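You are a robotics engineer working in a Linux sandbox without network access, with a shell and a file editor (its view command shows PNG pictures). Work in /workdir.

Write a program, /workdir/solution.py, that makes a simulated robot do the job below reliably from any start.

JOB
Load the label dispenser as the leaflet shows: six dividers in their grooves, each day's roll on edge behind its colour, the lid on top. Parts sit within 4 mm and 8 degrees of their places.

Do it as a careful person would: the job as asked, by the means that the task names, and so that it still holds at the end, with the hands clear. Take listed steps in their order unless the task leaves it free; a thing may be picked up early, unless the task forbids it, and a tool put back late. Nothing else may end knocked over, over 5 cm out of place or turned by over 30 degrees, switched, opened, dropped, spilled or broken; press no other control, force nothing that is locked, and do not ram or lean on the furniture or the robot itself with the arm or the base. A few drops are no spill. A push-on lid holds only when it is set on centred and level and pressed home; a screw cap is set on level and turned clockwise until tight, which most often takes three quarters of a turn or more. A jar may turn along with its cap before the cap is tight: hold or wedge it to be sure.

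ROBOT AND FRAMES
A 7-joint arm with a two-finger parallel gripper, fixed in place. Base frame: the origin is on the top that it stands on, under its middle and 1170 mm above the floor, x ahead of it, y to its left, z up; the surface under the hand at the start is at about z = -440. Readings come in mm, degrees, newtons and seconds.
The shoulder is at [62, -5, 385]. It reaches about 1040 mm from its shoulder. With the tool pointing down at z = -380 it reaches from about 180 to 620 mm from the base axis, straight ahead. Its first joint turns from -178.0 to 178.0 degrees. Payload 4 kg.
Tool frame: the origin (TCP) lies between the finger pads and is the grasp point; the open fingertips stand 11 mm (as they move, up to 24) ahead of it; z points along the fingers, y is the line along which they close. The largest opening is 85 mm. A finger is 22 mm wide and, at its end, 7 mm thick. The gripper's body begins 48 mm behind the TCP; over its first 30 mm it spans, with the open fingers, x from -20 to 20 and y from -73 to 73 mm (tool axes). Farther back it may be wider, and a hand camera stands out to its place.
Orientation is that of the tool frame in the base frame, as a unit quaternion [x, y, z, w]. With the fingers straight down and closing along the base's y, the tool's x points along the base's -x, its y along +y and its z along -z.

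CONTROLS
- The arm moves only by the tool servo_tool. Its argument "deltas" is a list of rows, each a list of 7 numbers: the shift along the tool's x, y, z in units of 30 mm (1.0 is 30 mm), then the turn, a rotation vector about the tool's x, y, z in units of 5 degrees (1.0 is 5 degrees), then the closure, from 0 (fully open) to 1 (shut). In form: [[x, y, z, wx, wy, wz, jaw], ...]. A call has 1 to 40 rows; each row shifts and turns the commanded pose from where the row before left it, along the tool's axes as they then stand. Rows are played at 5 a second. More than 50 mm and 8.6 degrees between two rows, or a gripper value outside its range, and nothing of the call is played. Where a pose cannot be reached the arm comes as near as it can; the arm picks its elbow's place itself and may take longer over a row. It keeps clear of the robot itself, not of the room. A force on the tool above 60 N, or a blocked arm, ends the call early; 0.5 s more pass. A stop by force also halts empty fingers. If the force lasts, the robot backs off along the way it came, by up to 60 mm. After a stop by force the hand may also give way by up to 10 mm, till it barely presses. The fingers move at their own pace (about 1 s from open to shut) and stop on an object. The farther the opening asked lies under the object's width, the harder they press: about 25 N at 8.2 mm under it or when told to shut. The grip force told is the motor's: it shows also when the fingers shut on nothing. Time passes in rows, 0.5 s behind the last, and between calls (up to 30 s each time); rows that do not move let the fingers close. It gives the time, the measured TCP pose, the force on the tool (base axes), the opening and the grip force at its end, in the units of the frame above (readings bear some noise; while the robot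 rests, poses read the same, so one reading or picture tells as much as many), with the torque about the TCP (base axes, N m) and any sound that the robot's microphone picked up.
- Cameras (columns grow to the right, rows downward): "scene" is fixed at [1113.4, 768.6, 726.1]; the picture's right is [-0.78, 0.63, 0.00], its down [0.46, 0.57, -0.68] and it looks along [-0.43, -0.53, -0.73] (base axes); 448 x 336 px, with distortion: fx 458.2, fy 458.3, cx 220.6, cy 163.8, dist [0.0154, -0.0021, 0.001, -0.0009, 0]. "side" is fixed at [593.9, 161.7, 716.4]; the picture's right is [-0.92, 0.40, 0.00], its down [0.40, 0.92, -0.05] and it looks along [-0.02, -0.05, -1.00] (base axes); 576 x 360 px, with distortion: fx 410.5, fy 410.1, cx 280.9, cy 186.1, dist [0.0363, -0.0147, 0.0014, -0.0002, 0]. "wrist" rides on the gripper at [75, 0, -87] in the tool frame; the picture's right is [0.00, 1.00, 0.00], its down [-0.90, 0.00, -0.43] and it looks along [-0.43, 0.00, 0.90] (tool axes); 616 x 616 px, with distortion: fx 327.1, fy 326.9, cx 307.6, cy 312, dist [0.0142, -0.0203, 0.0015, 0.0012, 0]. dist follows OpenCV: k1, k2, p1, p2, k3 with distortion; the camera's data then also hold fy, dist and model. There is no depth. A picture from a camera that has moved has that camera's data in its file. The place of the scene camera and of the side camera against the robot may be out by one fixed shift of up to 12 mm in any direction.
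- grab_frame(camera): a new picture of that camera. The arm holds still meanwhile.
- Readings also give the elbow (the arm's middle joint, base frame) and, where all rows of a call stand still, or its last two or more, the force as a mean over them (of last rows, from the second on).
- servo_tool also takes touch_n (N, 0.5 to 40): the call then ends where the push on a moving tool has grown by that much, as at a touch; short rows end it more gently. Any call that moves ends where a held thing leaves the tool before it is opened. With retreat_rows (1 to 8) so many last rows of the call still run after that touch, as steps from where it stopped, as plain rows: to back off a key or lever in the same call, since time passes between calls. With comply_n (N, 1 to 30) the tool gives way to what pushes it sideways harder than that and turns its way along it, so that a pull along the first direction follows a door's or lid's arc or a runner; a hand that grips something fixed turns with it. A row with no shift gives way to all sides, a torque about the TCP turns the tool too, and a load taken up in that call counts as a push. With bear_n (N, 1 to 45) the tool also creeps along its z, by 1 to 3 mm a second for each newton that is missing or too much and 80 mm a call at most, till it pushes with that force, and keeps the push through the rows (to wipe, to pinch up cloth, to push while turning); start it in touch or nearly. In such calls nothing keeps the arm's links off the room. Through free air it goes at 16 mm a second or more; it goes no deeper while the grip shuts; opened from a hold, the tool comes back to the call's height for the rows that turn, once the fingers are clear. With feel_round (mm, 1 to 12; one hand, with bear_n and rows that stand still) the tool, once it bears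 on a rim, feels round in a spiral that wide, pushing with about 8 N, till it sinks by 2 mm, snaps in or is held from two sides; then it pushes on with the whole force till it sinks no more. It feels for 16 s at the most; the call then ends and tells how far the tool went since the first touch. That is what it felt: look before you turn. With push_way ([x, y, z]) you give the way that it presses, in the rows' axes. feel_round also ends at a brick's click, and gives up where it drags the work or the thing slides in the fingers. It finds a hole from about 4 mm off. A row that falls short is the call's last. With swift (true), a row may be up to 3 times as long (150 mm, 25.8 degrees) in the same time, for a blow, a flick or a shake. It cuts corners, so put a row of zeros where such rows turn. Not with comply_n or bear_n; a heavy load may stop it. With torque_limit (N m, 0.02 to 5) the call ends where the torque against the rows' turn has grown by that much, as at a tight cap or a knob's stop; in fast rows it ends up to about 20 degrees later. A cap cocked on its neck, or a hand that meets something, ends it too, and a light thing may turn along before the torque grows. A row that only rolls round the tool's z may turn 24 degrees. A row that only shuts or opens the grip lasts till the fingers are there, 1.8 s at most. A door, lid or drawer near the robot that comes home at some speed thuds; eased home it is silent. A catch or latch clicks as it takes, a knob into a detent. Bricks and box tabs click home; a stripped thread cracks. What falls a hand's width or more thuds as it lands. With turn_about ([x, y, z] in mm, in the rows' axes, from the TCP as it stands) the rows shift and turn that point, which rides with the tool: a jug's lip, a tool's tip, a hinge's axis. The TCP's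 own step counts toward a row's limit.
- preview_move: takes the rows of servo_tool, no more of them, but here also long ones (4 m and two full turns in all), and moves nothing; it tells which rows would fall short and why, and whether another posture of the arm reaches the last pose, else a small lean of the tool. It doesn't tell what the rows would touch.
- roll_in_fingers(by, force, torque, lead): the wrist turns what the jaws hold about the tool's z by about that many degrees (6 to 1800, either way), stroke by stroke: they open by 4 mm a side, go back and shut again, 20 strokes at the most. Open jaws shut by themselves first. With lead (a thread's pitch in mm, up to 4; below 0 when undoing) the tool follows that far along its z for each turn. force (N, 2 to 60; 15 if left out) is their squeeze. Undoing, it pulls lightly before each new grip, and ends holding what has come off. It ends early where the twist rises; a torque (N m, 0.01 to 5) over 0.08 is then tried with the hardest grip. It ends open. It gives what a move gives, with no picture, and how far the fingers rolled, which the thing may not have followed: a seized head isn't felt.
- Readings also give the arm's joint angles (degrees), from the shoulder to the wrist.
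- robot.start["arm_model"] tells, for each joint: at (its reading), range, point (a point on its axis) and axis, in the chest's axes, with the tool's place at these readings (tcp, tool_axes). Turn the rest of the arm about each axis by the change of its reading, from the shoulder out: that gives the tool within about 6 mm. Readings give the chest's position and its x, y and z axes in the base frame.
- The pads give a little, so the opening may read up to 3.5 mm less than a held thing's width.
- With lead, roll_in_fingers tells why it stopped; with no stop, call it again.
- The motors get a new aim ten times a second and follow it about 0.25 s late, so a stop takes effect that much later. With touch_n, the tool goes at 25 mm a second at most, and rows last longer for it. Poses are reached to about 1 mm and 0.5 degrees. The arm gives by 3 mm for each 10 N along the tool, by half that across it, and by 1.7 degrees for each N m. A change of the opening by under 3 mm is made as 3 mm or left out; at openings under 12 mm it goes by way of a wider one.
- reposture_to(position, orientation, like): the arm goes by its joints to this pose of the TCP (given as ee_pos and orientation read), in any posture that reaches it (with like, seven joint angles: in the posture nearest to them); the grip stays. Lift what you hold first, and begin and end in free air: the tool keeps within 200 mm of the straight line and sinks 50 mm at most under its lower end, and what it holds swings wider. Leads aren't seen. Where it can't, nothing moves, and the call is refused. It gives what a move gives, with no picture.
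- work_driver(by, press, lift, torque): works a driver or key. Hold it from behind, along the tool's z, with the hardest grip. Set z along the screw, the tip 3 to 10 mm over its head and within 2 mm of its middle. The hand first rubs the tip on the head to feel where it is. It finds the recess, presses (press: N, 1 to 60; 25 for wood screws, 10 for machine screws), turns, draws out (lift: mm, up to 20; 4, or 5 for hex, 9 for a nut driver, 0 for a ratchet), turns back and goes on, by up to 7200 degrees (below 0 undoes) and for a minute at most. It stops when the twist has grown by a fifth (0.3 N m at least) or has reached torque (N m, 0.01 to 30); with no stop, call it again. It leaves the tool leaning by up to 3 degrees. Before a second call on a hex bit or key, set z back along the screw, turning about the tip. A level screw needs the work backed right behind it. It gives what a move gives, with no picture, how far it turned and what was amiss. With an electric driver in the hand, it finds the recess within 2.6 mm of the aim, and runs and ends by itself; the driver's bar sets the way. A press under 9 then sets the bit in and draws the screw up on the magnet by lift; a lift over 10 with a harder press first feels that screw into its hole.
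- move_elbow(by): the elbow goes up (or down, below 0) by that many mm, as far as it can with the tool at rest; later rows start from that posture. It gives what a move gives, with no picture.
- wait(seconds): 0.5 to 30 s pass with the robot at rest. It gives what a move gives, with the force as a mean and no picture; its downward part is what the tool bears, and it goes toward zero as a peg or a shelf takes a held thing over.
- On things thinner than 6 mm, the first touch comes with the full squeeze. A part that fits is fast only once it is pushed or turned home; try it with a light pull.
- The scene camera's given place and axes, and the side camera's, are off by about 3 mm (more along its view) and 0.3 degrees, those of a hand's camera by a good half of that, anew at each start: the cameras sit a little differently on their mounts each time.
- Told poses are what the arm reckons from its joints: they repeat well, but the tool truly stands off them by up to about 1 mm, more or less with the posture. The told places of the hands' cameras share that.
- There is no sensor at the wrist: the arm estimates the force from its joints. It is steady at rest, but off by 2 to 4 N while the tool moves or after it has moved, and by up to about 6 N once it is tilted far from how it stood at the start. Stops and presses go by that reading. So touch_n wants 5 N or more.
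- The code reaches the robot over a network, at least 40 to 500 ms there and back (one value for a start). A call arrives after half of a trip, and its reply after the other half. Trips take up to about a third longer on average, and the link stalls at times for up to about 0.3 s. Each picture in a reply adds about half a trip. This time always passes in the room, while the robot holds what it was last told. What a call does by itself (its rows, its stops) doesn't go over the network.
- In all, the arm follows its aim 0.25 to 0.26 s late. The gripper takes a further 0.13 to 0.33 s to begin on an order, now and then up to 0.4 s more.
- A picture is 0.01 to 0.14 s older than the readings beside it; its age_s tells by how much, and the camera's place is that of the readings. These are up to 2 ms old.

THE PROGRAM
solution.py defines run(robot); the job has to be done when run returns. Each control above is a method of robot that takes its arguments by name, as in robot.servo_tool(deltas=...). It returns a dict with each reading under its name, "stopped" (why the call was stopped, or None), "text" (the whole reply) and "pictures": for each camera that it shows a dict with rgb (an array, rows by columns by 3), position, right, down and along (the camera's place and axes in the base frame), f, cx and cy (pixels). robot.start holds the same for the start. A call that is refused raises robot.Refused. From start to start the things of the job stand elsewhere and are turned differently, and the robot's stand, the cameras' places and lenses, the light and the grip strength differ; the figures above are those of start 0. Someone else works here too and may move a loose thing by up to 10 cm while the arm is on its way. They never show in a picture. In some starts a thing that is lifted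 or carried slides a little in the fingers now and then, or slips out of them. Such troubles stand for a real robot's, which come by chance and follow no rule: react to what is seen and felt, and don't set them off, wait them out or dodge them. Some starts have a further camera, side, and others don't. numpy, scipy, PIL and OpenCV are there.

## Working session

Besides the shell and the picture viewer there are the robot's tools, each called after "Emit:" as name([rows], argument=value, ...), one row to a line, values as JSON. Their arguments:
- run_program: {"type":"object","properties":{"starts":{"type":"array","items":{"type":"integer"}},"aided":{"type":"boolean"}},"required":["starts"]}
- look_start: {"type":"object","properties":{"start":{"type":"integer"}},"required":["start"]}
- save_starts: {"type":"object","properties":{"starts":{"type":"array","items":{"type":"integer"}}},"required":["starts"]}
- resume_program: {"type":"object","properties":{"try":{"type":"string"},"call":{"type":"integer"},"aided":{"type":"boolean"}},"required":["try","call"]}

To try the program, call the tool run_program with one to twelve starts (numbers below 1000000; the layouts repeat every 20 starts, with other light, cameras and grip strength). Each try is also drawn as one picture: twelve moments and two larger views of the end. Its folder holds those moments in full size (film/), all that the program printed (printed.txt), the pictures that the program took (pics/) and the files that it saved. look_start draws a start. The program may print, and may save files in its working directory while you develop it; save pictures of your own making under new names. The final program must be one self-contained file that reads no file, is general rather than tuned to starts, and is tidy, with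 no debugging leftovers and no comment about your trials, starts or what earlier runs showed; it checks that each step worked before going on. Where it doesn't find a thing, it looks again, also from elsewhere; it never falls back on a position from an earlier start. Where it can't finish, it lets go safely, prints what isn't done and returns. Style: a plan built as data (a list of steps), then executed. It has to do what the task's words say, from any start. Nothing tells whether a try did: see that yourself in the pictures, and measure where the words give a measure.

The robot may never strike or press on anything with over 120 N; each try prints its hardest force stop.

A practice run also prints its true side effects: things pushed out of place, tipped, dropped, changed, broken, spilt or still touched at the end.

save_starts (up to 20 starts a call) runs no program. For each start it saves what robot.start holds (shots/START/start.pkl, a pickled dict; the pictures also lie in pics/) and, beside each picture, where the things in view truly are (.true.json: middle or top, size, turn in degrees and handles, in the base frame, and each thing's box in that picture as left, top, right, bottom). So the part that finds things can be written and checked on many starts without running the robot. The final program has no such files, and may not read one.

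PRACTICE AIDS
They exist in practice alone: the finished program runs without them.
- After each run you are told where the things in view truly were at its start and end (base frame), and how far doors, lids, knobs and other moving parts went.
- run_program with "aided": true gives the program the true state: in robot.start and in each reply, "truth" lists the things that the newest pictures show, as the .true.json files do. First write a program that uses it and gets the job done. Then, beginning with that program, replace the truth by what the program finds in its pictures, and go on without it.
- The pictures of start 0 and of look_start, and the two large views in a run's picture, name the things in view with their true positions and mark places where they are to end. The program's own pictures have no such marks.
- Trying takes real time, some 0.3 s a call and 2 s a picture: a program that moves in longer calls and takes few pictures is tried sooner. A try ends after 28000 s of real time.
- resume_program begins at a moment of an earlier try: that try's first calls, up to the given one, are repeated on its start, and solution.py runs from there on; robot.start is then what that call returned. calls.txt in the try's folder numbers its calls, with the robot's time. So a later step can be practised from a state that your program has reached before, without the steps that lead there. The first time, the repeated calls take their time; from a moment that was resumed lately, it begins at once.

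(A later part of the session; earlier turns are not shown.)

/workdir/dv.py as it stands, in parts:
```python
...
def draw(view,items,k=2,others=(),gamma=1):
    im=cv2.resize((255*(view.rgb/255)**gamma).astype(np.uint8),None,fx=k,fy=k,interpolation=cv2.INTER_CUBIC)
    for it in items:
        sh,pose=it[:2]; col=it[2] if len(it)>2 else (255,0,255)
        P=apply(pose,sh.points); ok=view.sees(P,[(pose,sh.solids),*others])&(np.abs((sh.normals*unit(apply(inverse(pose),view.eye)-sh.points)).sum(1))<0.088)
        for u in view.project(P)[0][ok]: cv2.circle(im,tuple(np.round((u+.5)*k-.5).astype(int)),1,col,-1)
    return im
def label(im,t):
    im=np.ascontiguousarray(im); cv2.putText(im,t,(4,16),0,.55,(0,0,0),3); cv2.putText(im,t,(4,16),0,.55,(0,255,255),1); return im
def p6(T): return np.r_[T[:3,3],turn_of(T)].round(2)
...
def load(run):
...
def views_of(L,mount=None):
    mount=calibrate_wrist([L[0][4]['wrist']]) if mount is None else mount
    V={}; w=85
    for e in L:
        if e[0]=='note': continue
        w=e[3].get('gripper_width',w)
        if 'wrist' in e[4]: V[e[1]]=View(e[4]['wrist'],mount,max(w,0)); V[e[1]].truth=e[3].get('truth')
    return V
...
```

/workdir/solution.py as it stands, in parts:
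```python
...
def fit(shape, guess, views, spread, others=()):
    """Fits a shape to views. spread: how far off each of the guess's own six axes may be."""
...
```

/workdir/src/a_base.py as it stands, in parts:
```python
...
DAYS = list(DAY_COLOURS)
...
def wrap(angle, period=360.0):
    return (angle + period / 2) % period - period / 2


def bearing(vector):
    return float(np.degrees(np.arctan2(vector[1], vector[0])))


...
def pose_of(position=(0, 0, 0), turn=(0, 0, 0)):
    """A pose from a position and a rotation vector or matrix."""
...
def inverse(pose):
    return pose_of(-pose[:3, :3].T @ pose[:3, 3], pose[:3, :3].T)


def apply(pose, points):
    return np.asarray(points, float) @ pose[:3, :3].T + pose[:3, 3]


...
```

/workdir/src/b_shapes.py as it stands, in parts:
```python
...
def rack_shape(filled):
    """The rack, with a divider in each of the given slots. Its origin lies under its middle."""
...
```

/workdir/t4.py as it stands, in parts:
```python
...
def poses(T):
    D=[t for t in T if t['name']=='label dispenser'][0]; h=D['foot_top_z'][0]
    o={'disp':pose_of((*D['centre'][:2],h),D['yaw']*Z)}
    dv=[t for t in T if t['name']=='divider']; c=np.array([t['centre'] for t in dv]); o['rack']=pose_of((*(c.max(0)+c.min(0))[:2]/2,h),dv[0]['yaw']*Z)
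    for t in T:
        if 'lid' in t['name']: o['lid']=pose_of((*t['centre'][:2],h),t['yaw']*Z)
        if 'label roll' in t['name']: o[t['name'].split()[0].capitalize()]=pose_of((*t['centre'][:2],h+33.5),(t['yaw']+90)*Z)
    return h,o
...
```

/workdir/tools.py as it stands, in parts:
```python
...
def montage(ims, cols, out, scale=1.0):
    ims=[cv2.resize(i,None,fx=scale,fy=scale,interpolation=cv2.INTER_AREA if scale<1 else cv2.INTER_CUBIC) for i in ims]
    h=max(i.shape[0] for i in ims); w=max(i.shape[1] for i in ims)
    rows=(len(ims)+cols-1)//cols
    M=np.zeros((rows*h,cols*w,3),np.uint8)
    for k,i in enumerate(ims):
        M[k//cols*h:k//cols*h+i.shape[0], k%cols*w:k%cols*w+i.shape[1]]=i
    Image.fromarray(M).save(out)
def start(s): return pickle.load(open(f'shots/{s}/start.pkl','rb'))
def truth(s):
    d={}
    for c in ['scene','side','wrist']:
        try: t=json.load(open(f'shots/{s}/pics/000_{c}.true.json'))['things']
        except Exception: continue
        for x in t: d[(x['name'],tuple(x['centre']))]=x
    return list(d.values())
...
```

```bash
cd /workdir && cat src/d_arm.py src/f_job.py src/z_dev.py dv.py tools.py
```

```text
# ---------------------------------------------------------------------------- the arm

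FULL_OPENING, WRIST_LENGTH, NEAREST, FARTHEST = 85.0, 309.5, 262.0, 724.0


def tool_pose(position, heading, lean=(0, 0, 0)):
    """The tool pointing down with its camera towards heading, then leaned by a rotation vector."""
    return pose_of(position, lean) @ pose_of(turn=heading * Z) @ pose_of(turn=180 * X)


def lean_of(pose):
    axis = np.cross(-Z, pose[:3, 2])
    sine = np.linalg.norm(axis) + 1e-12
    return axis / sine * np.degrees(np.arctan2(sine, -pose[2, 2]))


def heading_of(pose):
    return bearing((pose_of(turn=-lean_of(pose)) @ pose)[:3, 0])


def rows_through(poses, opening):
    steps = [inverse(a) @ b for a, b in zip(poses, poses[1:])]
    return [[*map(float, step[:3, 3] / 30), *map(float, turn_of(step) / 5), 1 - opening / FULL_OPENING] for step in steps]


class Arm:
    """Moves the tool through poses and keeps track of the pose last commanded."""

    def __init__(self, robot):
        self.robot, self.state = robot, robot.start
        self.aim, self.opening, self.mount = self.pose, FULL_OPENING, WRIST_MOUNT
        first_joint = np.array(robot.start["arm_model"]["point"][0])
        self.shoulder = np.array(robot.start["chest position"]) + first_joint * (1, 1, 0)

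    @property
    def pose(self):
        return pose_of(self.state["ee_pos"], Rotation.from_quat(self.state["orientation"]).as_matrix())

    @property
    def width(self):
        return self.state["gripper_width"]

    def view(self, camera="wrist"):
        picture = self.robot.grab_frame(camera=camera)["pictures"][camera]
        return View(picture, self.mount, max(self.width, 0)) if camera == "wrist" else View(picture)

    def stretch(self, pose):
        """How far the wrist would be beyond its farthest place (above 0) or its nearest (below 0)."""
        distance = np.linalg.norm(apply(pose, -WRIST_LENGTH * Z) - self.shoulder)
        return distance - np.clip(distance, NEAREST, FARTHEST)

    def reachable(self, pose):
        """The pose, leaned as far as it takes to bring the wrist within reach."""
        outwards = np.cross(pose[:3, 3] - self.shoulder, Z)
        for _ in range(90):
            stretch = self.stretch(pose)
            if abs(stretch) < 4:
                break
            pose = turned(pose, 0.5 * np.sign(stretch) * unit(outwards), pose[:3, 3])
        return pose

    def twist(self, pose):
        """The camera's heading, counted from straight away from the shoulder."""
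        return wrap(heading_of(pose) - bearing(pose[:3, 3] - self.shoulder))

    def line(self, start, goal, stride, eased=True):
        """Poses on the way from start to goal. The camera never swings past the robot's side of the tool."""
        origin, run = start[:3, 3], goal[:3, 3] - start[:3, 3]
        sweep = wrap(bearing(goal[:3, 3] - self.shoulder) - bearing(origin - self.shoulder))
        turn, tilt = self.twist(goal) - self.twist(start) + sweep, lean_of(goal) - lean_of(start)
        if abs(wrap(turn)) < 15:
            turn = wrap(turn)
        size = max(np.linalg.norm(run) / stride, np.hypot(turn, np.linalg.norm(tilt)) / (stride / 5))
        count = max(1, int(np.ceil(size)))
        pace = np.minimum(1, 0.4 * np.minimum(np.arange(count + 2) + 1, np.arange(count + 2)[::-1] + 1))
        pace = pace if eased and count > 1 else np.ones(count)
        shares = np.cumsum(pace)[:-1] / pace.sum()
        return [self.reachable(tool_pose(origin + s * run, heading_of(start) + s * turn, lean_of(start) + s * tilt))
                for s in shares] + [goal]

    def route(self, start, goals, stride, eased=True):
        poses = [start]
        for goal in goals:
            if max(apart(poses[-1], goal)) > 0.05:
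                poses += self.line(poses[-1], goal, stride, eased)
        return poses

    def play(self, poses, **options):
        """Runs through the poses. Returns why the arm stopped early, or None."""
        for first in range(0, len(poses) - 1, 40):
            part = poses[first:first + 41]
            self.state = self.robot.servo_tool(deltas=rows_through(part, self.opening), **options)
            stopped = self.state["stopped"] or ("out of reach" if "out of reach" in self.state["text"] else None)
            if stopped:
                self.aim = self.pose
                return stopped
            self.aim = part[-1]
        return None

    def move(self, *goals, stride=36.0):
        """Moves through free air."""
        poses = self.route(self.aim, goals, stride)
        stopped = self.play(poses + poses[-1:])
        if stopped:
            raise Trouble(f"the arm stopped: {stopped}")
        miss = inverse(self.aim) @ self.pose
        share = 0.25 if np.linalg.norm(miss[:3, 3]) < 3 else 1.0
        self.aim = self.aim @ pose_of(share * miss[:3, 3], share * turn_of(miss))

    def feel(self, goal, force, stride=4.0):
        """Moves slowly until it is there or touches. Returns how far short it ended."""
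        stopped = self.play(self.route(self.aim, [goal], stride, False), touch_n=force)
        if stopped and "as much as was asked" not in stopped:
            raise Trouble(f"the arm stopped: {stopped}")
        return float(np.linalg.norm(self.pose[:3, 3] - goal[:3, 3]))

    def grip(self, opening):
        self.opening = float(opening)
        self.play([self.aim] * 3)

    def can_follow(self, goals):
        """Whether the joints allow a way through these poses."""
        for stride in (120, 200, 400):
            poses = self.route(self.aim, goals, stride, False)
            if len(poses) <= 41:
                break
        reply = self.robot.preview_move(deltas=rows_through(poses, self.opening))
        return "short" not in reply["text"]
# ---------------------------------------------------------------------------- the work

CRUISE = 158.0


@dataclass
class Kind:
    """How one kind of part is handled."""
    shape: Shape
    width: float
    open_to: float
    release_to: float
    tips: float
    closes_along: np.ndarray
    top: float
    leans: np.ndarray
    entry: float


DIVIDERS = Kind(DIVIDER, 3, 20, 15, 8.0, X, DIVIDER_HEIGHT / 2, X, RIM - FLOOR)
ROLLS = Kind(ROLL, 55, 70, 61, -9.0, Y, ROLL_RADIUS, X, END_TOP - FLOOR)
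LIDS = Kind(LID, 14, 40, 34, 18.0, Y, HANDLE_TOP, X, LID_SKIRT)


@dataclass
class Part:
    name: str
    kind: Kind
    pose: np.ndarray


def seat(x, z):
    return pose_of((x, 0, z))


class Job:
    def __init__(self, robot):
        self.arm = Arm(robot)
        self.table, self.dispenser, self.parts = 0.0, None, []

    def bodies(self, but=None):
        bodies = [(p.pose, p.kind.shape.solids) for p in self.parts if p is not but]
        return bodies + ([] if but == "dispenser" else [(self.dispenser, DISPENSER.solids)])

    def above(self, pose, height=CRUISE):
        return self.arm.reachable(shifted(pose, (self.table + height - pose[2, 3]) * Z))

    def travel(self, goal):
        arm = self.arm
        rise = [self.above(arm.aim)] if arm.aim[2, 3] < self.table + CRUISE - 5 else []
        arm.move(*rise, goal)

    def grips(self, part, target):
        """Tool poses in the part's frame that reach both the part and its place, the best first."""
        kind, arm, found = part.kind, self.arm, []
        for heading in (bearing(kind.closes_along) - 90, bearing(kind.closes_along) + 90):
            options = []
            for lean, aside in itertools.product(range(-30, 31, 2), range(-6, 7, 2)):
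                grip = tool_pose(kind.tips * Z, heading, lean * X + aside * Y * 0) @ pose_of(-fingertip(kind.width) * Z)
                stretch = max(abs(arm.stretch(p @ grip)) for p in (part.pose, target))
                options.append((abs(lean) + 4 * abs(aside) + 10 * stretch, grip))
            cost, grip = min(options, key=lambda o: o[0])
            found.append((max(abs(arm.twist(p @ grip)) for p in (part.pose, target)), grip))
        return [grip for _, grip in sorted(found, key=lambda o: o[0])]

    def locate(self, part, view, spread):
        found = fit(part.kind.shape, part.pose, [view], spread, self.bodies(part))
        note("locate", part.name, found, part.pose)
        part.pose = found.pose
        return found

    def locate_dispenser(self, view, spread):
        found = fit(DISPENSER, self.dispenser, [view], spread, self.bodies("dispenser"))
        note("locate", "dispenser", found, self.dispenser)
        self.dispenser = found.pose

    def put(self, part, place):
        arm, kind = self.arm, part.kind
        refresh(self, part)
        for grip in self.grips(part, self.dispenser @ place):
            take, give = part.pose @ grip, self.dispenser @ place @ grip
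            if arm.can_follow([self.above(take), take, self.above(take), self.above(give), give]):
                break
        arm.opening = kind.open_to
        self.travel(self.above(take))
        view = arm.view()
        refresh(self, part)
        self.locate(part, view, (3, 3, 0.3, 0.1, 0.1, 2))
        clear = kind.top - kind.tips + 18
        arm.move(shifted(part.pose @ grip, clear * Z))
        self.locate(part, arm.view(), (1, 1, 0.3, 0.1, 0.1, 1))
        arm.move(shifted(part.pose @ grip, (clear - 8) * Z))
        note("down", arm.feel(part.pose @ grip, 8), arm.state["stopped"])
        arm.grip(0)
        note("grip", arm.width, arm.state["finger_force"])
        arm.move(shifted(arm.aim, 20 * Z), stride=10)
        self.travel(self.above(self.dispenser @ place @ grip))
        for spread, gap in (((3, 3, 0.3, 0.05, 0.05, 1.5), 22), ((1, 1, 0.3, 0.05, 0.05, 0.5), 14)):
            view = arm.view()
            part.pose = view.tool @ inverse(grip)
            refresh(self, None)
            self.locate_dispenser(view, spread)
            note("in hand", fit(kind.shape, part.pose, [view], (1, 1.5, 4, 2, 1, 1)), part.pose)
            arm.move(shifted(self.dispenser @ place @ grip, (kind.entry + gap) * Z))
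        note("seat", arm.feel(shifted(self.dispenser @ place @ grip, -2 * Z), 7), arm.state["stopped"], arm.state["wrist_force"])
        arm.view()
        arm.grip(kind.release_to)
        part.pose = self.dispenser @ place
        arm.move(shifted(arm.aim, 25 * Z), stride=12)
        arm.move(self.above(arm.aim))
        self.locate(part, arm.view(), (1.5, 1.5, 1.5, 1, 1, 1))


def run(robot):
    job = Job(robot)
    arm = job.arm
    arm.mount = calibrate_wrist([robot.start["pictures"]["wrist"]])
    survey(job)
    dividers = sorted((p for p in job.parts if p.kind is DIVIDERS), key=lambda p: apart(p.pose, job.dispenser)[0])
    named = {p.name: p for p in job.parts}
    for k, part in enumerate(dividers):
        attempt(job, part, seat(PITCH * (k - 2.5), FLOOR + DIVIDER_HEIGHT / 2))
    for k, day in enumerate(DAYS):
        attempt(job, named[day], seat(PITCH * (k - 3), FLOOR + ROLL_RADIUS))
    attempt(job, named["lid"], seat(0, END_TOP - LID_SKIRT))


import pickle as _pickle, time as _time
_LOG = []
_ROBOT = [None]


def note(*args):
    out = []
    args = list(args)
    for i, a in enumerate(args):
        if isinstance(a, Fit):
            d = inverse(args[i + 1]) @ a.pose
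            out.append(f"sup {a.support:.2f} n {a.count} moved {np.r_[d[:3, 3], turn_of(d)].round(1).tolist()}")
        elif isinstance(a, np.ndarray) and a.shape == (4, 4):
            continue
        elif isinstance(a, float):
            out.append(f"{a:.2f}")
        else:
            out.append(str(a))
    _LOG.append(("note", _ROBOT[0].n, args and [a.pose if isinstance(a, Fit) else a for a in args]))
    print(_ROBOT[0].n, *out)


class _Proxy:
    def __init__(self, robot):
        self._r, self.start, self.Refused, self.n, self.truth = robot, robot.start, robot.Refused, 0, robot.start.get("truth")

    def __getattr__(self, name):
        def call(**kw):
            self.n += 1
            r = getattr(self._r, name)(**kw)
            _LOG.append((name, self.n, kw, {k: v for k, v in r.items() if k != "pictures"},
                         {c: {**p, "rgb": cv2.imencode(".png", np.asarray(p["rgb"]))[1]} for c, p in (r.get("pictures") or {}).items()}))
            if r.get("truth"):
                self.truth = r["truth"]
            if name == "preview_move":
                print(self.n, "PREVIEW", r["text"][:300].replace("\n", " | "))
            elif name != "grab_frame" and (r.get("stopped") or "out of reach" in r["text"] or "sound" in r["text"]):
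                print(self.n, "   >>", r.get("stopped"), [l[:200] for l in r["text"].split("\n") if "reach" in l or "sound" in l], r["joint angles"])
            return r
        return call


def survey(job):
    arm = job.arm
    T = {(t["name"], tuple(t["centre"])): t for t in arm.robot.truth}.values()
    D = [t for t in T if t["name"] == "label dispenser"][0]
    job.table = D["foot_top_z"][0]
    job.dispenser = pose_of((*D["centre"][:2], job.table), D["yaw"] * Z)
    for t in T:
        c = t["centre"][:2]
        if t["name"] == "divider":
            job.parts.append(Part("divider", DIVIDERS, pose_of((*c, job.table + 36), t["yaw"] * Z)))
        elif "roll" in t["name"]:
            job.parts.append(Part(t["name"].split()[0].capitalize(), ROLLS, pose_of((*c, job.table + 33.5), (t["yaw"] + 90) * Z)))
        elif "lid" in t["name"]:
            job.parts.append(Part("lid", LIDS, pose_of((*c, job.table), t["yaw"] * Z)))
    high = max(arm.aim[2, 3], job.table + 330)
    arm.move(shifted(arm.aim, (high - arm.aim[2, 3]) * Z))
    b = bearing(job.dispenser[:3, 3] - arm.shoulder)
    arm.move(arm.reachable(tool_pose((*job.dispenser[:2, 3], high), b)))
    arm.view()
    arm.move(arm.reachable(tool_pose((*job.dispenser[:2, 3], job.table + 330), b)))
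    arm.view()


def refresh(job, part):
    for t in job.arm.robot.truth:
        c = np.array(t["centre"])
        if t["name"] == "label dispenser" and np.linalg.norm(c[:2] - job.dispenser[:2, 3]) > 5:
            print("MOVED dispenser", t)
            job.dispenser = pose_of((*c[:2], job.table), t["yaw"] * Z)
    if part is None:
        return
    key = part.name.lower()
    ts = [t for t in job.arm.robot.truth if key in t["name"] and np.linalg.norm(np.array(t["centre"][:2]) - job.dispenser[:2, 3]) > 100]
    if ts:
        t = min(ts, key=lambda t: np.linalg.norm(np.array(t["centre"][:2]) - part.pose[:2, 3]))
        if np.linalg.norm(np.array(t["centre"][:2]) - part.pose[:2, 3]) > 6:
            print("MOVED", t)
            part.pose = pose_of((*t["centre"][:2], part.pose[2, 3]), (t["yaw"] + (90 if part.kind is ROLLS else 0)) * Z)


def attempt(job, part, place):
    try:
        job.put(part, place)
    except Trouble as e:
        print("TROUBLE", part.name, e)
        job.arm.view()
        job.arm.view("scene")
        job.arm.grip(part.kind.release_to)
        job.arm.move(job.above(job.arm.aim))
        job.arm.view()


_run = run


def run(robot):
    _ROBOT[0] = _Proxy(robot)
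    _LOG.append(("start", 0, {}, {k: v for k, v in robot.start.items() if k != "pictures"},
                 {c: {**p, "rgb": cv2.imencode(".png", np.asarray(p["rgb"]))[1]} for c, p in (robot.start.get("pictures") or {}).items()}))
    try:
        _run(_ROBOT[0])
    finally:
        _pickle.dump(_LOG, open("log.pkl", "wb"))
import glob,pickle,json,numpy as np,cv2
from PIL import Image
from tools import montage,start,truth,crop
for f in sorted(glob.glob('src/[a-y]_*.py')): exec(compile(open(f).read(),f,'exec'))
def draw(view,items,k=2,others=(),gamma=1):
    im=cv2.resize((255*(view.rgb/255)**gamma).astype(np.uint8),None,fx=k,fy=k,interpolation=cv2.INTER_CUBIC)
    for it in items:
        sh,pose=it[:2]; col=it[2] if len(it)>2 else (255,0,255)
        P=apply(pose,sh.points); ok=view.sees(P,[(pose,sh.solids),*others])&(np.abs((sh.normals*unit(apply(inverse(pose),view.eye)-sh.points)).sum(1))<0.088)
        for u in view.project(P)[0][ok]: cv2.circle(im,tuple(np.round((u+.5)*k-.5).astype(int)),1,col,-1)
    return im
def label(im,t):
    im=np.ascontiguousarray(im); cv2.putText(im,t,(4,16),0,.55,(0,0,0),3); cv2.putText(im,t,(4,16),0,.55,(0,255,255),1); return im
def p6(T): return np.r_[T[:3,3],turn_of(T)].round(2)
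np.set_printoptions(suppress=True,linewidth=200)
def load(run):
    d=run if '/' in str(run) else sorted(glob.glob(f'runs/{int(run):03d}_*'))[0]
    L=pickle.load(open(d+'/log.pkl','rb')); out=[]
    for e in L:
        if e[0]!='note':
            for p in e[4].values():
                if p['rgb'].ndim<3 or p['rgb'].shape[-1]==1: p['rgb']=cv2.imdecode(p['rgb'],1)
        out.append(e)
    return out
def views_of(L,mount=None):
    mount=calibrate_wrist([L[0][4]['wrist']]) if mount is None else mount
    V={}; w=85
    for e in L:
        if e[0]=='note': continue
        w=e[3].get('gripper_width',w)
        if 'wrist' in e[4]: V[e[1]]=View(e[4]['wrist'],mount,max(w,0)); V[e[1]].truth=e[3].get('truth')
    return V
def notes(L,n): return [e[2] for e in L if e[0]=='note' and e[1]==n]
_N=[]
def note(*a): _N.append(a)
import pickle, json, numpy as np, cv2
from PIL import Image
def montage(ims, cols, out, scale=1.0):
    ims=[cv2.resize(i,None,fx=scale,fy=scale,interpolation=cv2.INTER_AREA if scale<1 else cv2.INTER_CUBIC) for i in ims]
    h=max(i.shape[0] for i in ims); w=max(i.shape[1] for i in ims)
    rows=(len(ims)+cols-1)//cols
    M=np.zeros((rows*h,cols*w,3),np.uint8)
    for k,i in enumerate(ims):
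        M[k//cols*h:k//cols*h+i.shape[0], k%cols*w:k%cols*w+i.shape[1]]=i
    Image.fromarray(M).save(out)
def start(s): return pickle.load(open(f'shots/{s}/start.pkl','rb'))
def truth(s):
    d={}
    for c in ['scene','side','wrist']:
        try: t=json.load(open(f'shots/{s}/pics/000_{c}.true.json'))['things']
        except Exception: continue
        for x in t: d[(x['name'],tuple(x['centre']))]=x
    return list(d.values())
from scipy.spatial.transform import Rotation as Rot
class Cam:
    def __init__(s,p):
        s.rgb=p['rgb']; s.pos=np.array(p['position'],float)
        R=np.array([p['right'],p['down'],p['along']],float); u,_,vt=np.linalg.svd(R); s.R=u@vt
        s.f=np.array([p['f'],p.get('fy',p['f'])]); s.c=np.array([p['cx'],p['cy']]); s.d=np.array(p.get('dist',[0]*5))
    def project(s,P):
        q=(np.asarray(P,float)-s.pos)@s.R.T; x=q[...,0]/q[...,2]; y=q[...,1]/q[...,2]; r=x*x+y*y
        k1,k2,p1,p2,k3=s.d; g=1+r*(k1+r*(k2+r*k3))
        return np.stack([x*g+2*p1*x*y+p2*(r+2*x*x),y*g+p1*(r+2*y*y)+2*p2*x*y],-1)*s.f+s.c
    def ray(s,uv):
        K=np.array([[s.f[0],0,s.c[0]],[0,s.f[1],s.c[1]],[0,0,1]])
        n=cv2.undistortPoints(np.array(uv,float).reshape(-1,1,2),K,s.d)[:,0]
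        return np.c_[n,np.ones(len(n))]@s.R
    def plane(s,uv,z):
        r=s.ray(uv); return s.pos+r*((z-s.pos[2])/r[:,2])[:,None]
def Rz(a): return Rot.from_euler('z',a,degrees=True).as_matrix()
def rect(cam,o,yaw,z,xr,yr,k):
    X,Y=np.meshgrid(np.arange(xr[0],xr[1],1/k),np.arange(yr[0],yr[1],1/k))
    P=np.stack([X,Y,np.full_like(X,z)],-1)@Rz(yaw).T+o
    uv=cam.project(P).astype(np.float32)
    im=cv2.remap(cam.rgb,uv[...,0],uv[...,1],cv2.INTER_CUBIC)
    for x in range(int(np.ceil(xr[0]/10))*10,xr[1],10):
        u=int((x-xr[0])*k); cv2.line(im,(u,0),(u,8),(255,0,0),1); cv2.putText(im,str(x),(u-10,22),0,.4,(255,0,0),1)
    for y in range(int(np.ceil(yr[0]/10))*10,yr[1],10):
        v=int((y-yr[0])*k); cv2.line(im,(0,v),(8,v),(255,0,0),1); cv2.putText(im,str(y),(10,v+4),0,.4,(255,0,0),1)
    return im
def crop(im,x0,y0,x1,y1,k):
    return cv2.resize(im[y0:y1,x0:x1],None,fx=k,fy=k,interpolation=cv2.INTER_CUBIC)
```

View /workdir/start0/pics/000_scene.png

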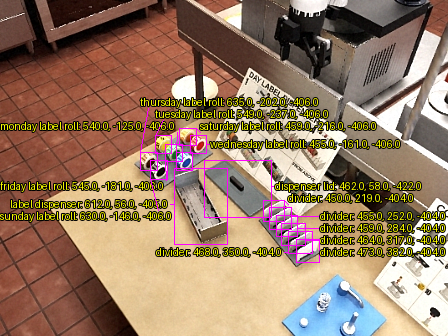

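```bash
cd /workdir && cat t4.py t5.py t2.py && ls runs/006_start0 runs/006_start0/pics | head -30 && python -c "
from dv import *
L=load('runs/006_start7'); V=views_of(L)
print(sorted(V))
ims=[label(V[k].rgb.astype(np.uint8),str(k)) for k in sorted(V)[:12]]
montage(ims,4,'v/a.png',0.75)
import pprint
pprint.pprint(V[5].truth)
"
```

```text
from dv import *
import time
def testset():
    out=[]
    for d in sorted(glob.glob('runs/006_*')):
        L=load(d); V=views_of(L); s=int(d.split('start')[1])
        out+=[(f'{s}/{n}',V[n],truth(s)) for n in (3,5)]
    for s in range(20):
        S=start(s); out.append((str(s),View(S['pictures']['wrist'],WRIST_MOUNT),truth(s)))
    return out
def poses(T):
    D=[t for t in T if t['name']=='label dispenser'][0]; h=D['foot_top_z'][0]
    o={'disp':pose_of((*D['centre'][:2],h),D['yaw']*Z)}
    dv=[t for t in T if t['name']=='divider']; c=np.array([t['centre'] for t in dv]); o['rack']=pose_of((*(c.max(0)+c.min(0))[:2]/2,h),dv[0]['yaw']*Z)
    for t in T:
        if 'lid' in t['name']: o['lid']=pose_of((*t['centre'][:2],h),t['yaw']*Z)
        if 'label roll' in t['name']: o[t['name'].split()[0].capitalize()]=pose_of((*t['centre'][:2],h+33.5),(t['yaw']+90)*Z)
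    return h,o
if __name__=='__main__':
  RACK=rack_shape(range(6))
  for name,v,T in testset():
    h,P=poses(T); t0=time.time(); out=''
    for key,sh,dh in (('disp',DISPENSER,12),('lid',LID,0),('rack',RACK,0)):
        if key!='rack': M=EdgeMaps(v,P['disp'][:3,3]+(30,40,dh),480)
        if v.sees(apply(P[key],sh.points)).mean()<.7: out+=f' | {key} unseen'; continue
        C=M.candidates(sh,np.eye(4),180,8)
        ok=[np.linalg.norm((c.pose-P[key])[:2,3])<16 and abs(wrap(bearing(c.pose[:3,0])-bearing(P[key][:3,0]),180))<8 for c in C]
        k=ok.index(True) if any(ok) else -1
        out+=f' | {key} rank {k} {C[k].support:.2f} vs {max(c.support for c,o in zip(C,ok) if not o):.2f}'
    C=M.candidates(ROLL,pose_of(33.5*Z),180,60); r=[]
    for d in DAYS:
        ok=[np.linalg.norm((c.pose-P[d])[:2,3])<9 and abs(wrap(bearing(c.pose[:3,0])-bearing(P[d][:3,0]),180))<16 for c in C]
        r.append(ok.index(True) if any(ok) else -1)
    print(name,out,r,round(time.time()-t0,1))
from t4 import *
def ink(c):
    c=c[np.argsort(c.min(1))[:max(1,len(c)*2//5)]]; return np.median(c,0)
band=np.array([x*X+27.5*upright(a) for x in np.arange(-9,10,3) for a in range(0,360,6)])
core=np.array([s*13*X+r*upright(a) for s in (-1,1) for r in (5,10,15) for a in range(0,360,30)])
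rows=[];names=[]
for name,v,T in testset():
    h,P=poses(T); row=[];row2=[]
    if '/3' in name: continue
    B=[(P[d],ROLL.solids) for d in DAYS]
    for d in DAYS:
        f=fit(ROLL,P[d],[v],(2,2,1,0,0,1),[b for b in B if b[0] is not P[d]])
        for pts,r,nrm in ((band,row,unit(band*(0,1,1))),(core,row2,unit(core*(1,0,0)))):
            W=apply(f.pose,pts); ok=v.sees(W,B)&((nrm*unit(apply(inverse(f.pose),v.eye)-pts)).sum(1)>(.6 if pts is band else .25))
            r.append(ink(v.sample(v.project(W[ok])[0])) if ok.sum()>8 else np.full(3,255.))
    rows.append(row+row2); names.append(name)
    print(name,np.array(row).round().astype(int).tolist())
im=cv2.resize(np.array(rows).astype(np.uint8),None,fx=60,fy=30,interpolation=0); Image.fromarray(im).save('v/a.png')
from dv import *
import dv,time
for s in range(20):
    S=start(s); sc=View(S['pictures']['scene']); w=View(S['pictures']['wrist'],WRIST_MOUNT); z=S['ee_pos'][2]
    H=np.arange(z-800,z-120,10); t0=time.time(); h=table_height(sc,[w],H); sco=np.array(dv._N[-1][1])
    T={t['name']:t for t in truth(s)}; h0=T['label dispenser']['foot_top_z'][0]
    print(s,round(h-h0),sco.max().round(2),sco[abs(H-h)>70].max().round(2),'aim-disp',(sight_point(sc,h0)-T['label dispenser']['centre'])[:2].round(),'guess',(sight_point(sc,z-400)-T['label dispenser']['centre'])[:2].round(),round(time.time()-t0,1))
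runs/006_start0:
calls.txt
film
film.png
log.pkl
pics
printed.txt
solution.py

runs/006_start0/pics:
000_scene.json
000_scene.png
000_side.json
000_side.png
000_wrist.json
000_wrist.png
004_wrist.json
004_wrist.png
006_wrist.json
006_wrist.png
010_wrist.json
010_wrist.png
012_wrist.json
012_wrist.png
020_wrist.json
020_wrist.png
022_wrist.json
022_wrist.png
026_wrist.json
026_wrist.png
[0, 3, 5, 8, 10, 16, 18, 21, 25, 28, 30, 36, 38, 41, 45, 48, 50, 56, 58, 61, 65, 68, 70, 76, 78, 81, 85, 88, 90, 96, 98, 101, 105, 108, 110, 116, 118, 121, 125, 128, 130, 136, 138, 141, 145, 148, 150, 156, 158, 161, 165, 168, 170, 176, 178, 181, 185, 188, 190, 196, 198, 201, 205, 208, 210, 216, 218, 221, 225, 228, 230, 236, 238, 241, 245, 248, 250, 256, 258, 261, 265, 268, 270, 276, 278, 281, 285]
[{'centre': [260.0, -195.0, 35.0],
  'foot_top_z': [0.0, 70.0],
  'name': 'label dispenser',
  'size': [229.0, 84.0, 70.0],
  'tilt': 0,
  'yaw': -87.0},
 {'centre': [252.0, -393.0, 36.0],
  'foot_top_z': [6.0, 66.0],
  'name': 'divider',
  'size': [3.0, 75.0, 60.0],
  'tilt': 0,
  'yaw': -107.0},
 {'centre': [242.0, -424.0, 36.0],
  'foot_top_z': [6.0, 66.0],
  'name': 'divider',
  'size': [3.0, 75.0, 60.0],
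  'tilt': 0,
  'yaw': -107.0},
 {'centre': [232.0, -456.0, 36.0],
  'foot_top_z': [6.0, 66.0],
  'name': 'divider',
  'size': [3.0, 75.0, 60.0],
  'tilt': 0,
  'yaw': -107.0},
 {'centre': [223.0, -487.0, 36.0],
  'foot_top_z': [6.0, 66.0],
  'name': 'divider',
  'size': [3.0, 75.0, 60.0],
  'tilt': 0,
  'yaw': -107.0},
 {'centre': [213.0, -519.0, 36.0],
  'foot_top_z': [6.0, 66.0],
  'name': 'divider',
  'size': [3.0, 75.0, 60.0],
  'tilt': 0,
  'yaw': -107.0},
 {'centre': [203.0, -551.0, 36.0],
  'foot_top_z': [6.0, 66.0],
  'name': 'divider',
  'size': [3.0, 75.0, 60.0],
  'tilt': 0,
  'yaw': -107.0},
 {'centre': [298.0, -9.0, 34.0],
  'foot_top_z': [6.0, 61.0],
  'name': 'monday label roll',
  'size': [55.0, 55.0, 25.0],
  'tilt': 90,
  'yaw': 177.0},
 {'centre': [303.0, 103.0, 34.0],
  'foot_top_z': [6.0, 61.0],
  'name': 'tuesday label roll',
  'size': [55.0, 55.0, 25.0],
  'tilt': 90,
  'yaw': 177.0},
 {'centre': [387.0, 15.0, 34.0],
  'foot_top_z': [6.0, 61.0],
  'name': 'wednesday label roll',
  'size': [55.0, 55.0, 25.0],
  'tilt': 90,
  'yaw': 177.0},
 {'centre': [214.0, 79.0, 34.0],
  'foot_top_z': [6.0, 61.0],
  'name': 'thursday label roll',
  'size': [55.0, 55.0, 25.0],
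  'tilt': 90,
  'yaw': 177.0},
 {'centre': [300.0, 47.0, 34.0],
  'foot_top_z': [6.0, 61.0],
  'name': 'friday label roll',
  'size': [55.0, 55.0, 25.0],
  'tilt': 90,
  'yaw': 177.0},
 {'centre': [390.0, 71.0, 34.0],
  'foot_top_z': [6.0, 61.0],
  'name': 'saturday label roll',
  'size': [55.0, 55.0, 25.0],
  'tilt': 90,
  'yaw': 177.0},
 {'centre': [211.0, 23.0, 34.0],
  'foot_top_z': [6.0, 61.0],
  'name': 'sunday label roll',
  'size': [55.0, 55.0, 25.0],
  'tilt': 90,
  'yaw': 177.0},
 {'centre': [389.0, -210.0, 18.0],
  'foot_top_z': [0.0, 36.0],
  'name': 'dispenser lid',
  'size': [237.0, 92.0, 36.0],
  'tilt': 0,
  'yaw': -90.0},
 {'centre': [562.0, -225.0, 133.0],
  'foot_top_z': [0.0, 265.0],
  'name': 'leaflet',
  'size': [420.0, 193.0, 265.0],
  'tilt': 0,
  'yaw': -92.0}]
```

View /workdir/v/a.png

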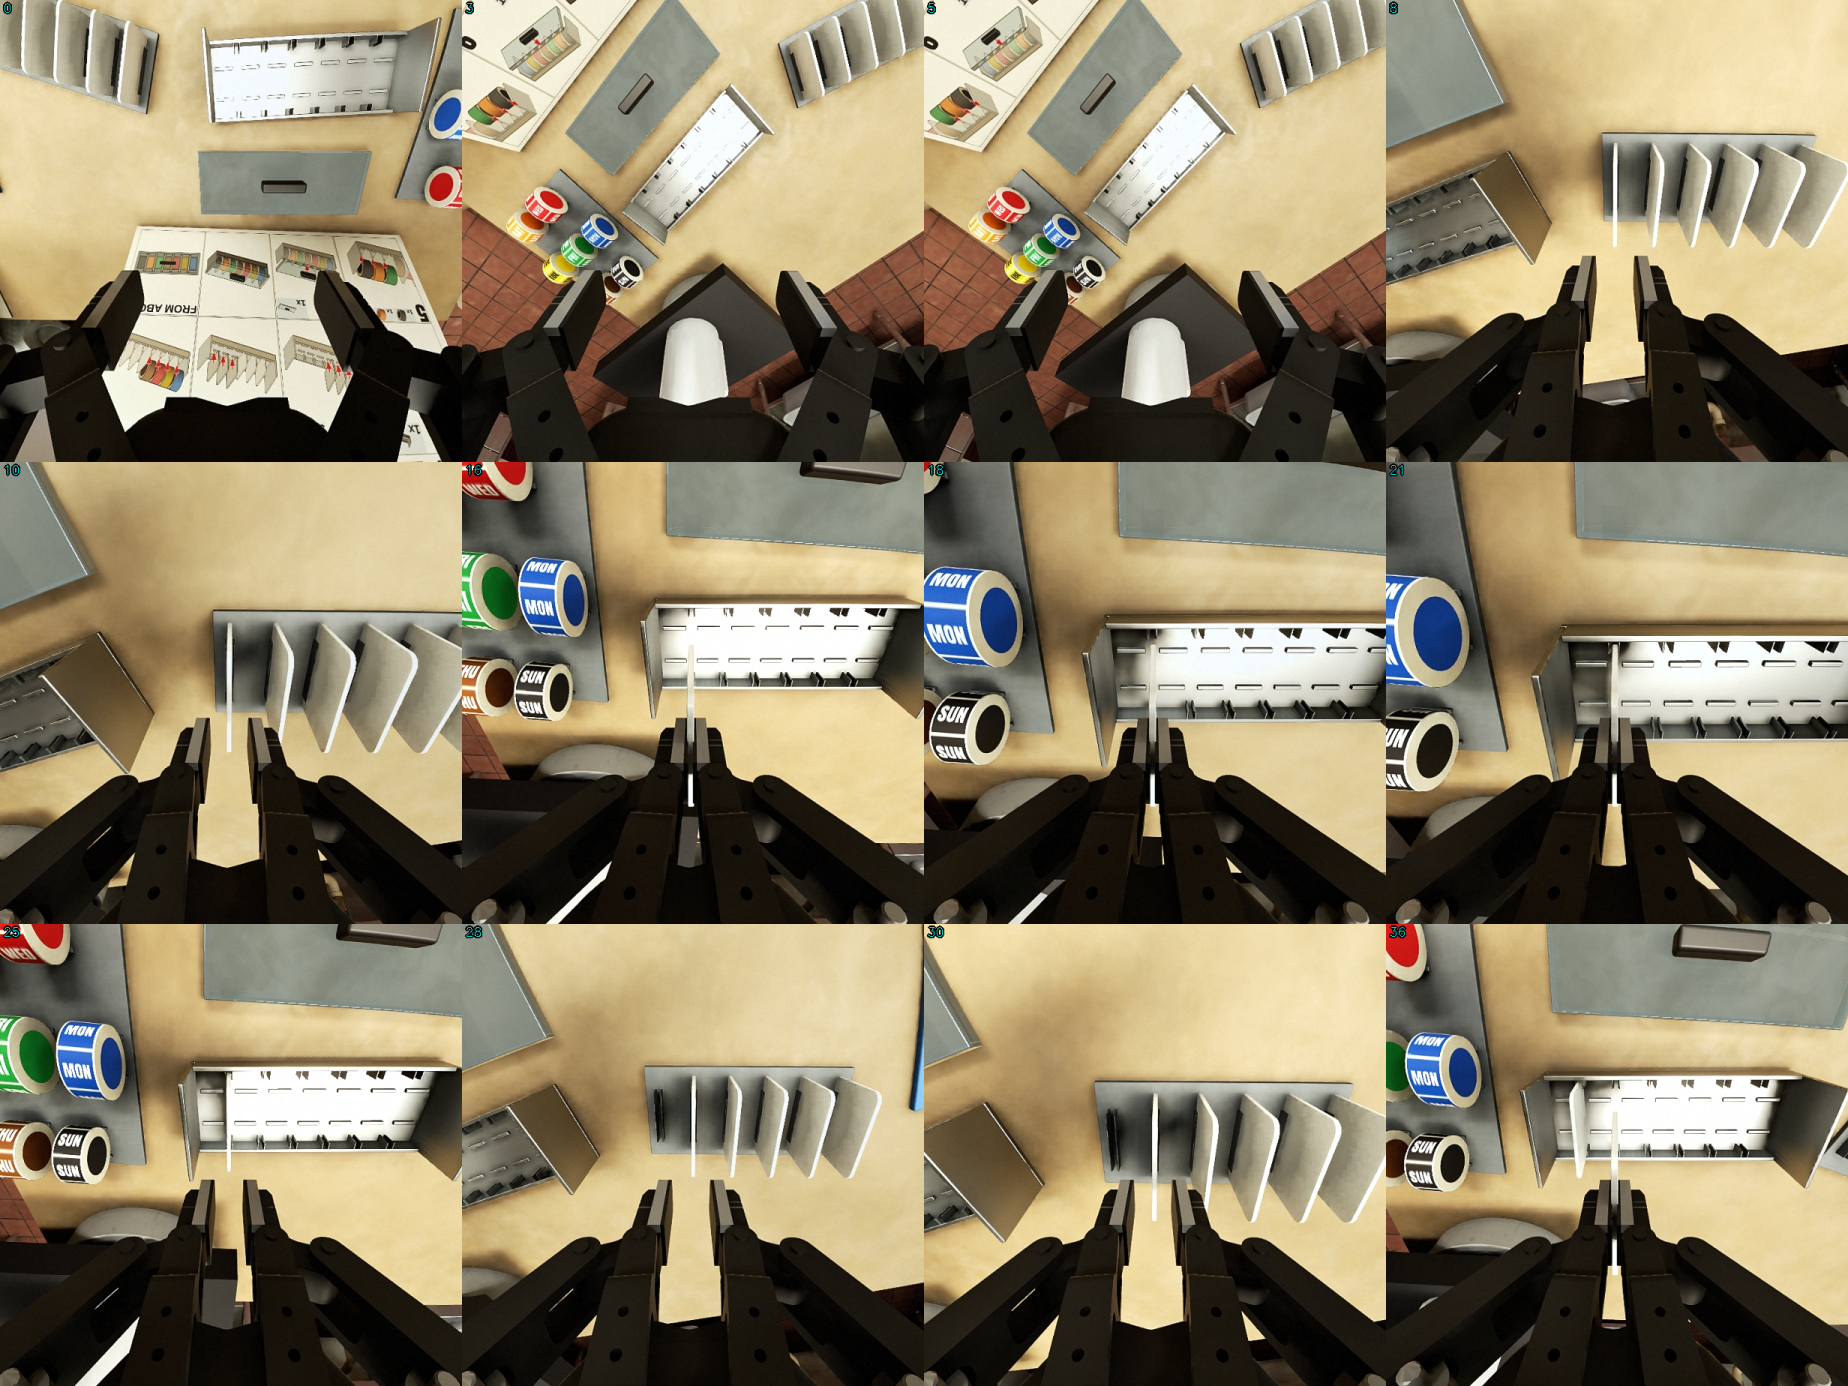

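```bash
cd /workdir && python -c "
from t4 import *
for s in range(20):
    T=truth(s); h,P=poses(T); D=P['disp']; S=start(s)
    # orient so that tray is at -x
    tray=np.mean([P[d][:3,3] for d in DAYS if d in P],0)
    if apply(inverse(D),tray)[0]>0: D=D@pose_of(turn=180*Z)
    I=inverse(D)
    f=lambda p:(np.r_[(I@p)[:2,3],wrap(bearing((I@p)[:3,0]),180)]).round().astype(int).tolist()
    lf=[t for t in T if t['name']=='leaflet'][0]
    print(s,h,'D',D[:2,3].round(),round(bearing(D[:3,0])),'rack',f(P['rack']),'lid',f(P['lid']),'tray',apply(I,tray)[:2].round(),f(P['Monday'])[2],'leaf',apply(I,lf['centre'])[:2].round(),'ee',np.round(S['ee_pos']),list(S['pictures']), sorted({t['name'] for t in T if not any(k in t['name'] for k in ('roll','divider','dispenser','leaflet'))}))
"
```

```text
Traceback (most recent call last):
  File "<string>", line 10, in <module>
    lf=[t for t in T if t['name']=='leaflet'][0]
       ~~~~~~~~~~~~~~~~~~~~~~~~~~~~~~~~~~~~~~^^^
IndexError: list index out of range
```

```bash
cd /workdir && python -c "
from t4 import *
for s in range(20):
    T=truth(s); h,P=poses(T); D=P['disp']; S=start(s)
    # orient so that tray is at -x
    tray=np.mean([P[d][:3,3] for d in DAYS if d in P],0)
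    if apply(inverse(D),tray)[0]>0: D=D@pose_of(turn=180*Z)
    I=inverse(D)
    f=lambda p:(np.r_[(I@p)[:2,3],wrap(bearing((I@p)[:3,0]),180)]).round().astype(int).tolist()
    lf=[t for t in T if t['name']=='leaflet']
    print(s,h,'D',D[:2,3].round(),round(bearing(D[:3,0])),'rack',f(P['rack']),'lid',f(P['lid']),'tray',apply(I,tray)[:2].round(),f(P['Monday'])[2],'leaf',apply(I,lf[0]['centre'])[:2].round() if lf else None,'ee',np.round(S['ee_pos']),len(S['pictures']), sorted({t['name'] for t in T if not any(k in t['name'] for k in ('roll','divider','dispenser','leaflet'))}))
    print('     ',[f(P[d])[:2] for d in DAYS])
"
```

```text
0 -440.0 D [612.  56.] 75 rack [197, 209, 7] lid [-37, 145, 14] tray [-246.    4.] 20 leaf None ee [427. 213. 121.] 3 []
      [[-193, 23], [-299, -15], [-250, 95], [-243, -89], [-246, 3], [-302, 77], [-190, -70]]
1 0.0 D [327. -36.] -141 rack [298, 16, -27] lid [14, 127, 6] tray [-239.   30.] 8 leaf [-32. 304.] ee [ 470. -274.  354.] 3 []
      [[-184, 38], [-295, 22], [-225, 121], [-254, -61], [-239, 30], [-279, 113], [-199, -53]]
2 -440.0 D [623.  63.] 92 rack [266, 74, 34] lid [20, 144, 2] tray [-222.  105.] 0 leaf None ee [542. -34. 120.] 3 []
      [[-166, 105], [-278, 106], [-193, 193], [-251, 18], [-222, 105], [-249, 194], [-195, 17]]
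3 -440.0 D [599.  49.] 109 rack [270, 14, 6] lid [55, 127, -19] tray [-213.  117.] -20 leaf None ee [519. 243. 120.] 3 []
      [[-160, 97], [-265, 136], [-157, 190], [-268, 44], [-213, 117], [-209, 210], [-216, 25]]
4 -440.0 D [629.  52.] 96 rack [280, 76, -6] lid [52, 128, -6] tray [-220.  120.] -13 leaf None ee [401. 393. 120.] 3 []
      [[-166, 107], [-275, 133], [-172, 199], [-267, 41], [-220, 121], [-227, 213], [-213, 28]]
5 -440.0 D [597.  56.] 94 rack [267, 39, -20] lid [4, 120, -3] tray [-232.   69.] -7 leaf None ee [ 448. -136.  120.] 3 []
      [[-177, 63], [-287, 76], [-194, 153], [-271, -15], [-232, 69], [-249, 160], [-215, -22]]
6 -440.0 D [609.  65.] 92 rack [279, 78, -17] lid [24, 140, -1] tray [-223.   54.] 0 leaf None ee [ 409. -140.  120.] 3 []
      [[-167, 55], [-279, 54], [-195, 142], [-250, -34], [-223, 54], [-251, 142], [-194, -33]]
7 0.0 D [ 260. -195.] -87 rack [275, -47, -20] lid [22, 128, -3] tray [-240.   53.] -6 leaf [ 46. 300.] ee [ 376. -284.  276.] 3 []
      [[-184, 48], [-295, 59], [-203, 138], [-276, -32], [-240, 53], [-259, 144], [-220, -38]]
8 -440.0 D [625.  67.] 100 rack [267, 33, -19] lid [26, 149, -15] tray [-234.  104.] -1 leaf None ee [428. -46. 120.] 3 []
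      [[-178, 102], [-290, 105], [-204, 191], [-264, 17], [-234, 104], [-259, 193], [-208, 15]]
9 -440.0 D [593.  62.] 79 rack [244, 126, 37] lid [-27, 129, 11] tray [-249.    0.] 14 leaf None ee [444. 326. 120.] 3 []
      [[-195, 14], [-303, -13], [-244, 92], [-254, -92], [-250, 0], [-298, 78], [-200, -78]]
10 0.0 D [ 227. -226.] -87 rack [251, -53, 11] lid [95, 125, 6] tray [-223.  105.] -3 leaf [ 30. 331.] ee [ 317. -322.  280.] 3 []
      [[-167, 102], [-279, 108], [-190, 191], [-255, 18], [-223, 105], [-246, 194], [-199, 15]]
11 0.0 D [ 253. -215.] -96 rack [239, -70, 9] lid [59, 149, 8] tray [-246.   30.] 5 leaf None ee [ 251. -348.  255.] 3 []
      [[-191, 34], [-302, 25], [-227, 120], [-266, -60], [-246, 29], [-283, 115], [-210, -55]]
12 0.0 D [ 259. -193.] -89 rack [276, -76, -1] lid [79, 112, -1] tray [-242.   12.] -3 leaf [  6. 298.] ee [542.  40. 341.] 3 []
      [[-186, 9], [-298, 15], [-209, 99], [-274, -74], [-242, 12], [-265, 102], [-218, -77]]
13 -440.0 D [619.  55.] 91 rack [248, 72, -3] lid [17, 153, -3] tray [-211.   36.] -1 leaf None ee [ 472. -342.  120.] 3 []
      [[-155, 35], [-267, 37], [-181, 123], [-242, -52], [-211, 36], [-237, 124], [-186, -53]]
14 -440.0 D [585.  74.] 94 rack [266, 56, -24] lid [-3, 119, -7] tray [-243.   45.] -1 leaf None ee [ 560. -273.  119.] 3 []
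      [[-187, 44], [-300, 46], [-214, 133], [-273, -42], [-243, 45], [-270, 134], [-217, -43]]
15 -440.0 D [589.  45.] 98 rack [293, 63, -4] lid [19, 129, -11] tray [-217.   34.] -11 leaf None ee [578. 165. 120.] 3 []
      [[-162, 23], [-272, 44], [-173, 115], [-261, -47], [-217, 34], [-228, 126], [-207, -58]]
16 -440.0 D [604.  62.] 84 rack [259, 103, 33] lid [7, 143, 2] tray [-232.   60.] 7 leaf None ee [367. 251. 120.] 3 ['syrup pump']
      [[-176, 66], [-287, 53], [-214, 150], [-250, -30], [-232, 60], [-269, 144], [-195, -24]]
17 -440.0 D [567.  43.] 91 rack [293, 55, -5] lid [19, 106, -1] tray [-227.   31.] 8 leaf None ee [313. 405. 120.] 3 ['syrup pump']
      [[-171, 38], [-283, 23], [-212, 122], [-243, -61], [-227, 31], [-267, 114], [-187, -53]]
18 -440.0 D [627.  69.] 83 rack [231, 167, 24] lid [-26, 154, 2] tray [-234.   67.] 7 leaf None ee [ 396. -267.  120.] 3 []
      [[-178, 74], [-289, 59], [-217, 158], [-251, -25], [-234, 67], [-272, 150], [-195, -17]]
19 0.0 D [ 245. -200.] -78 rack [229, -103, -34] lid [33, 128, -13] tray [-231.   96.] -10 leaf None ee [ 329. -464.  254.] 3 []
      [[-177, 87], [-286, 106], [-189, 178], [-274, 14], [-231, 96], [-244, 188], [-219, 5]]
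```

```bash
cd /workdir && cat > t6.py <<'E'
from t4 import *
L=load('runs/006_start7'); V=views_of(L)
h,P=poses(V[5].truth)
ims=[]
for n,fill in ((8,range(6)),(68,range(3,6)),(108,[5])):
    v=V[n]; R=rack_shape(fill)
    f=fit(R,P['rack'],[v],(2,2,.3,.1,.1,1)); print(f.support,p6(inverse(P['rack'])@f.pose))
    ims.append(draw(v,[(R,f.pose)],2)[250:750,:])
montage(ims,1,'v/a.png')
E
python t6.py
```

```text
0.7418865037343971 [-0.49  0.09 -0.9   0.01 -0.05 -0.07]
0.7555199323590619 [-0.07  0.48 -0.5   0.03  0.04 -0.12]
0.7096957225350283 [-0.18  1.02  0.43  0.02  0.09 -0.11]
```

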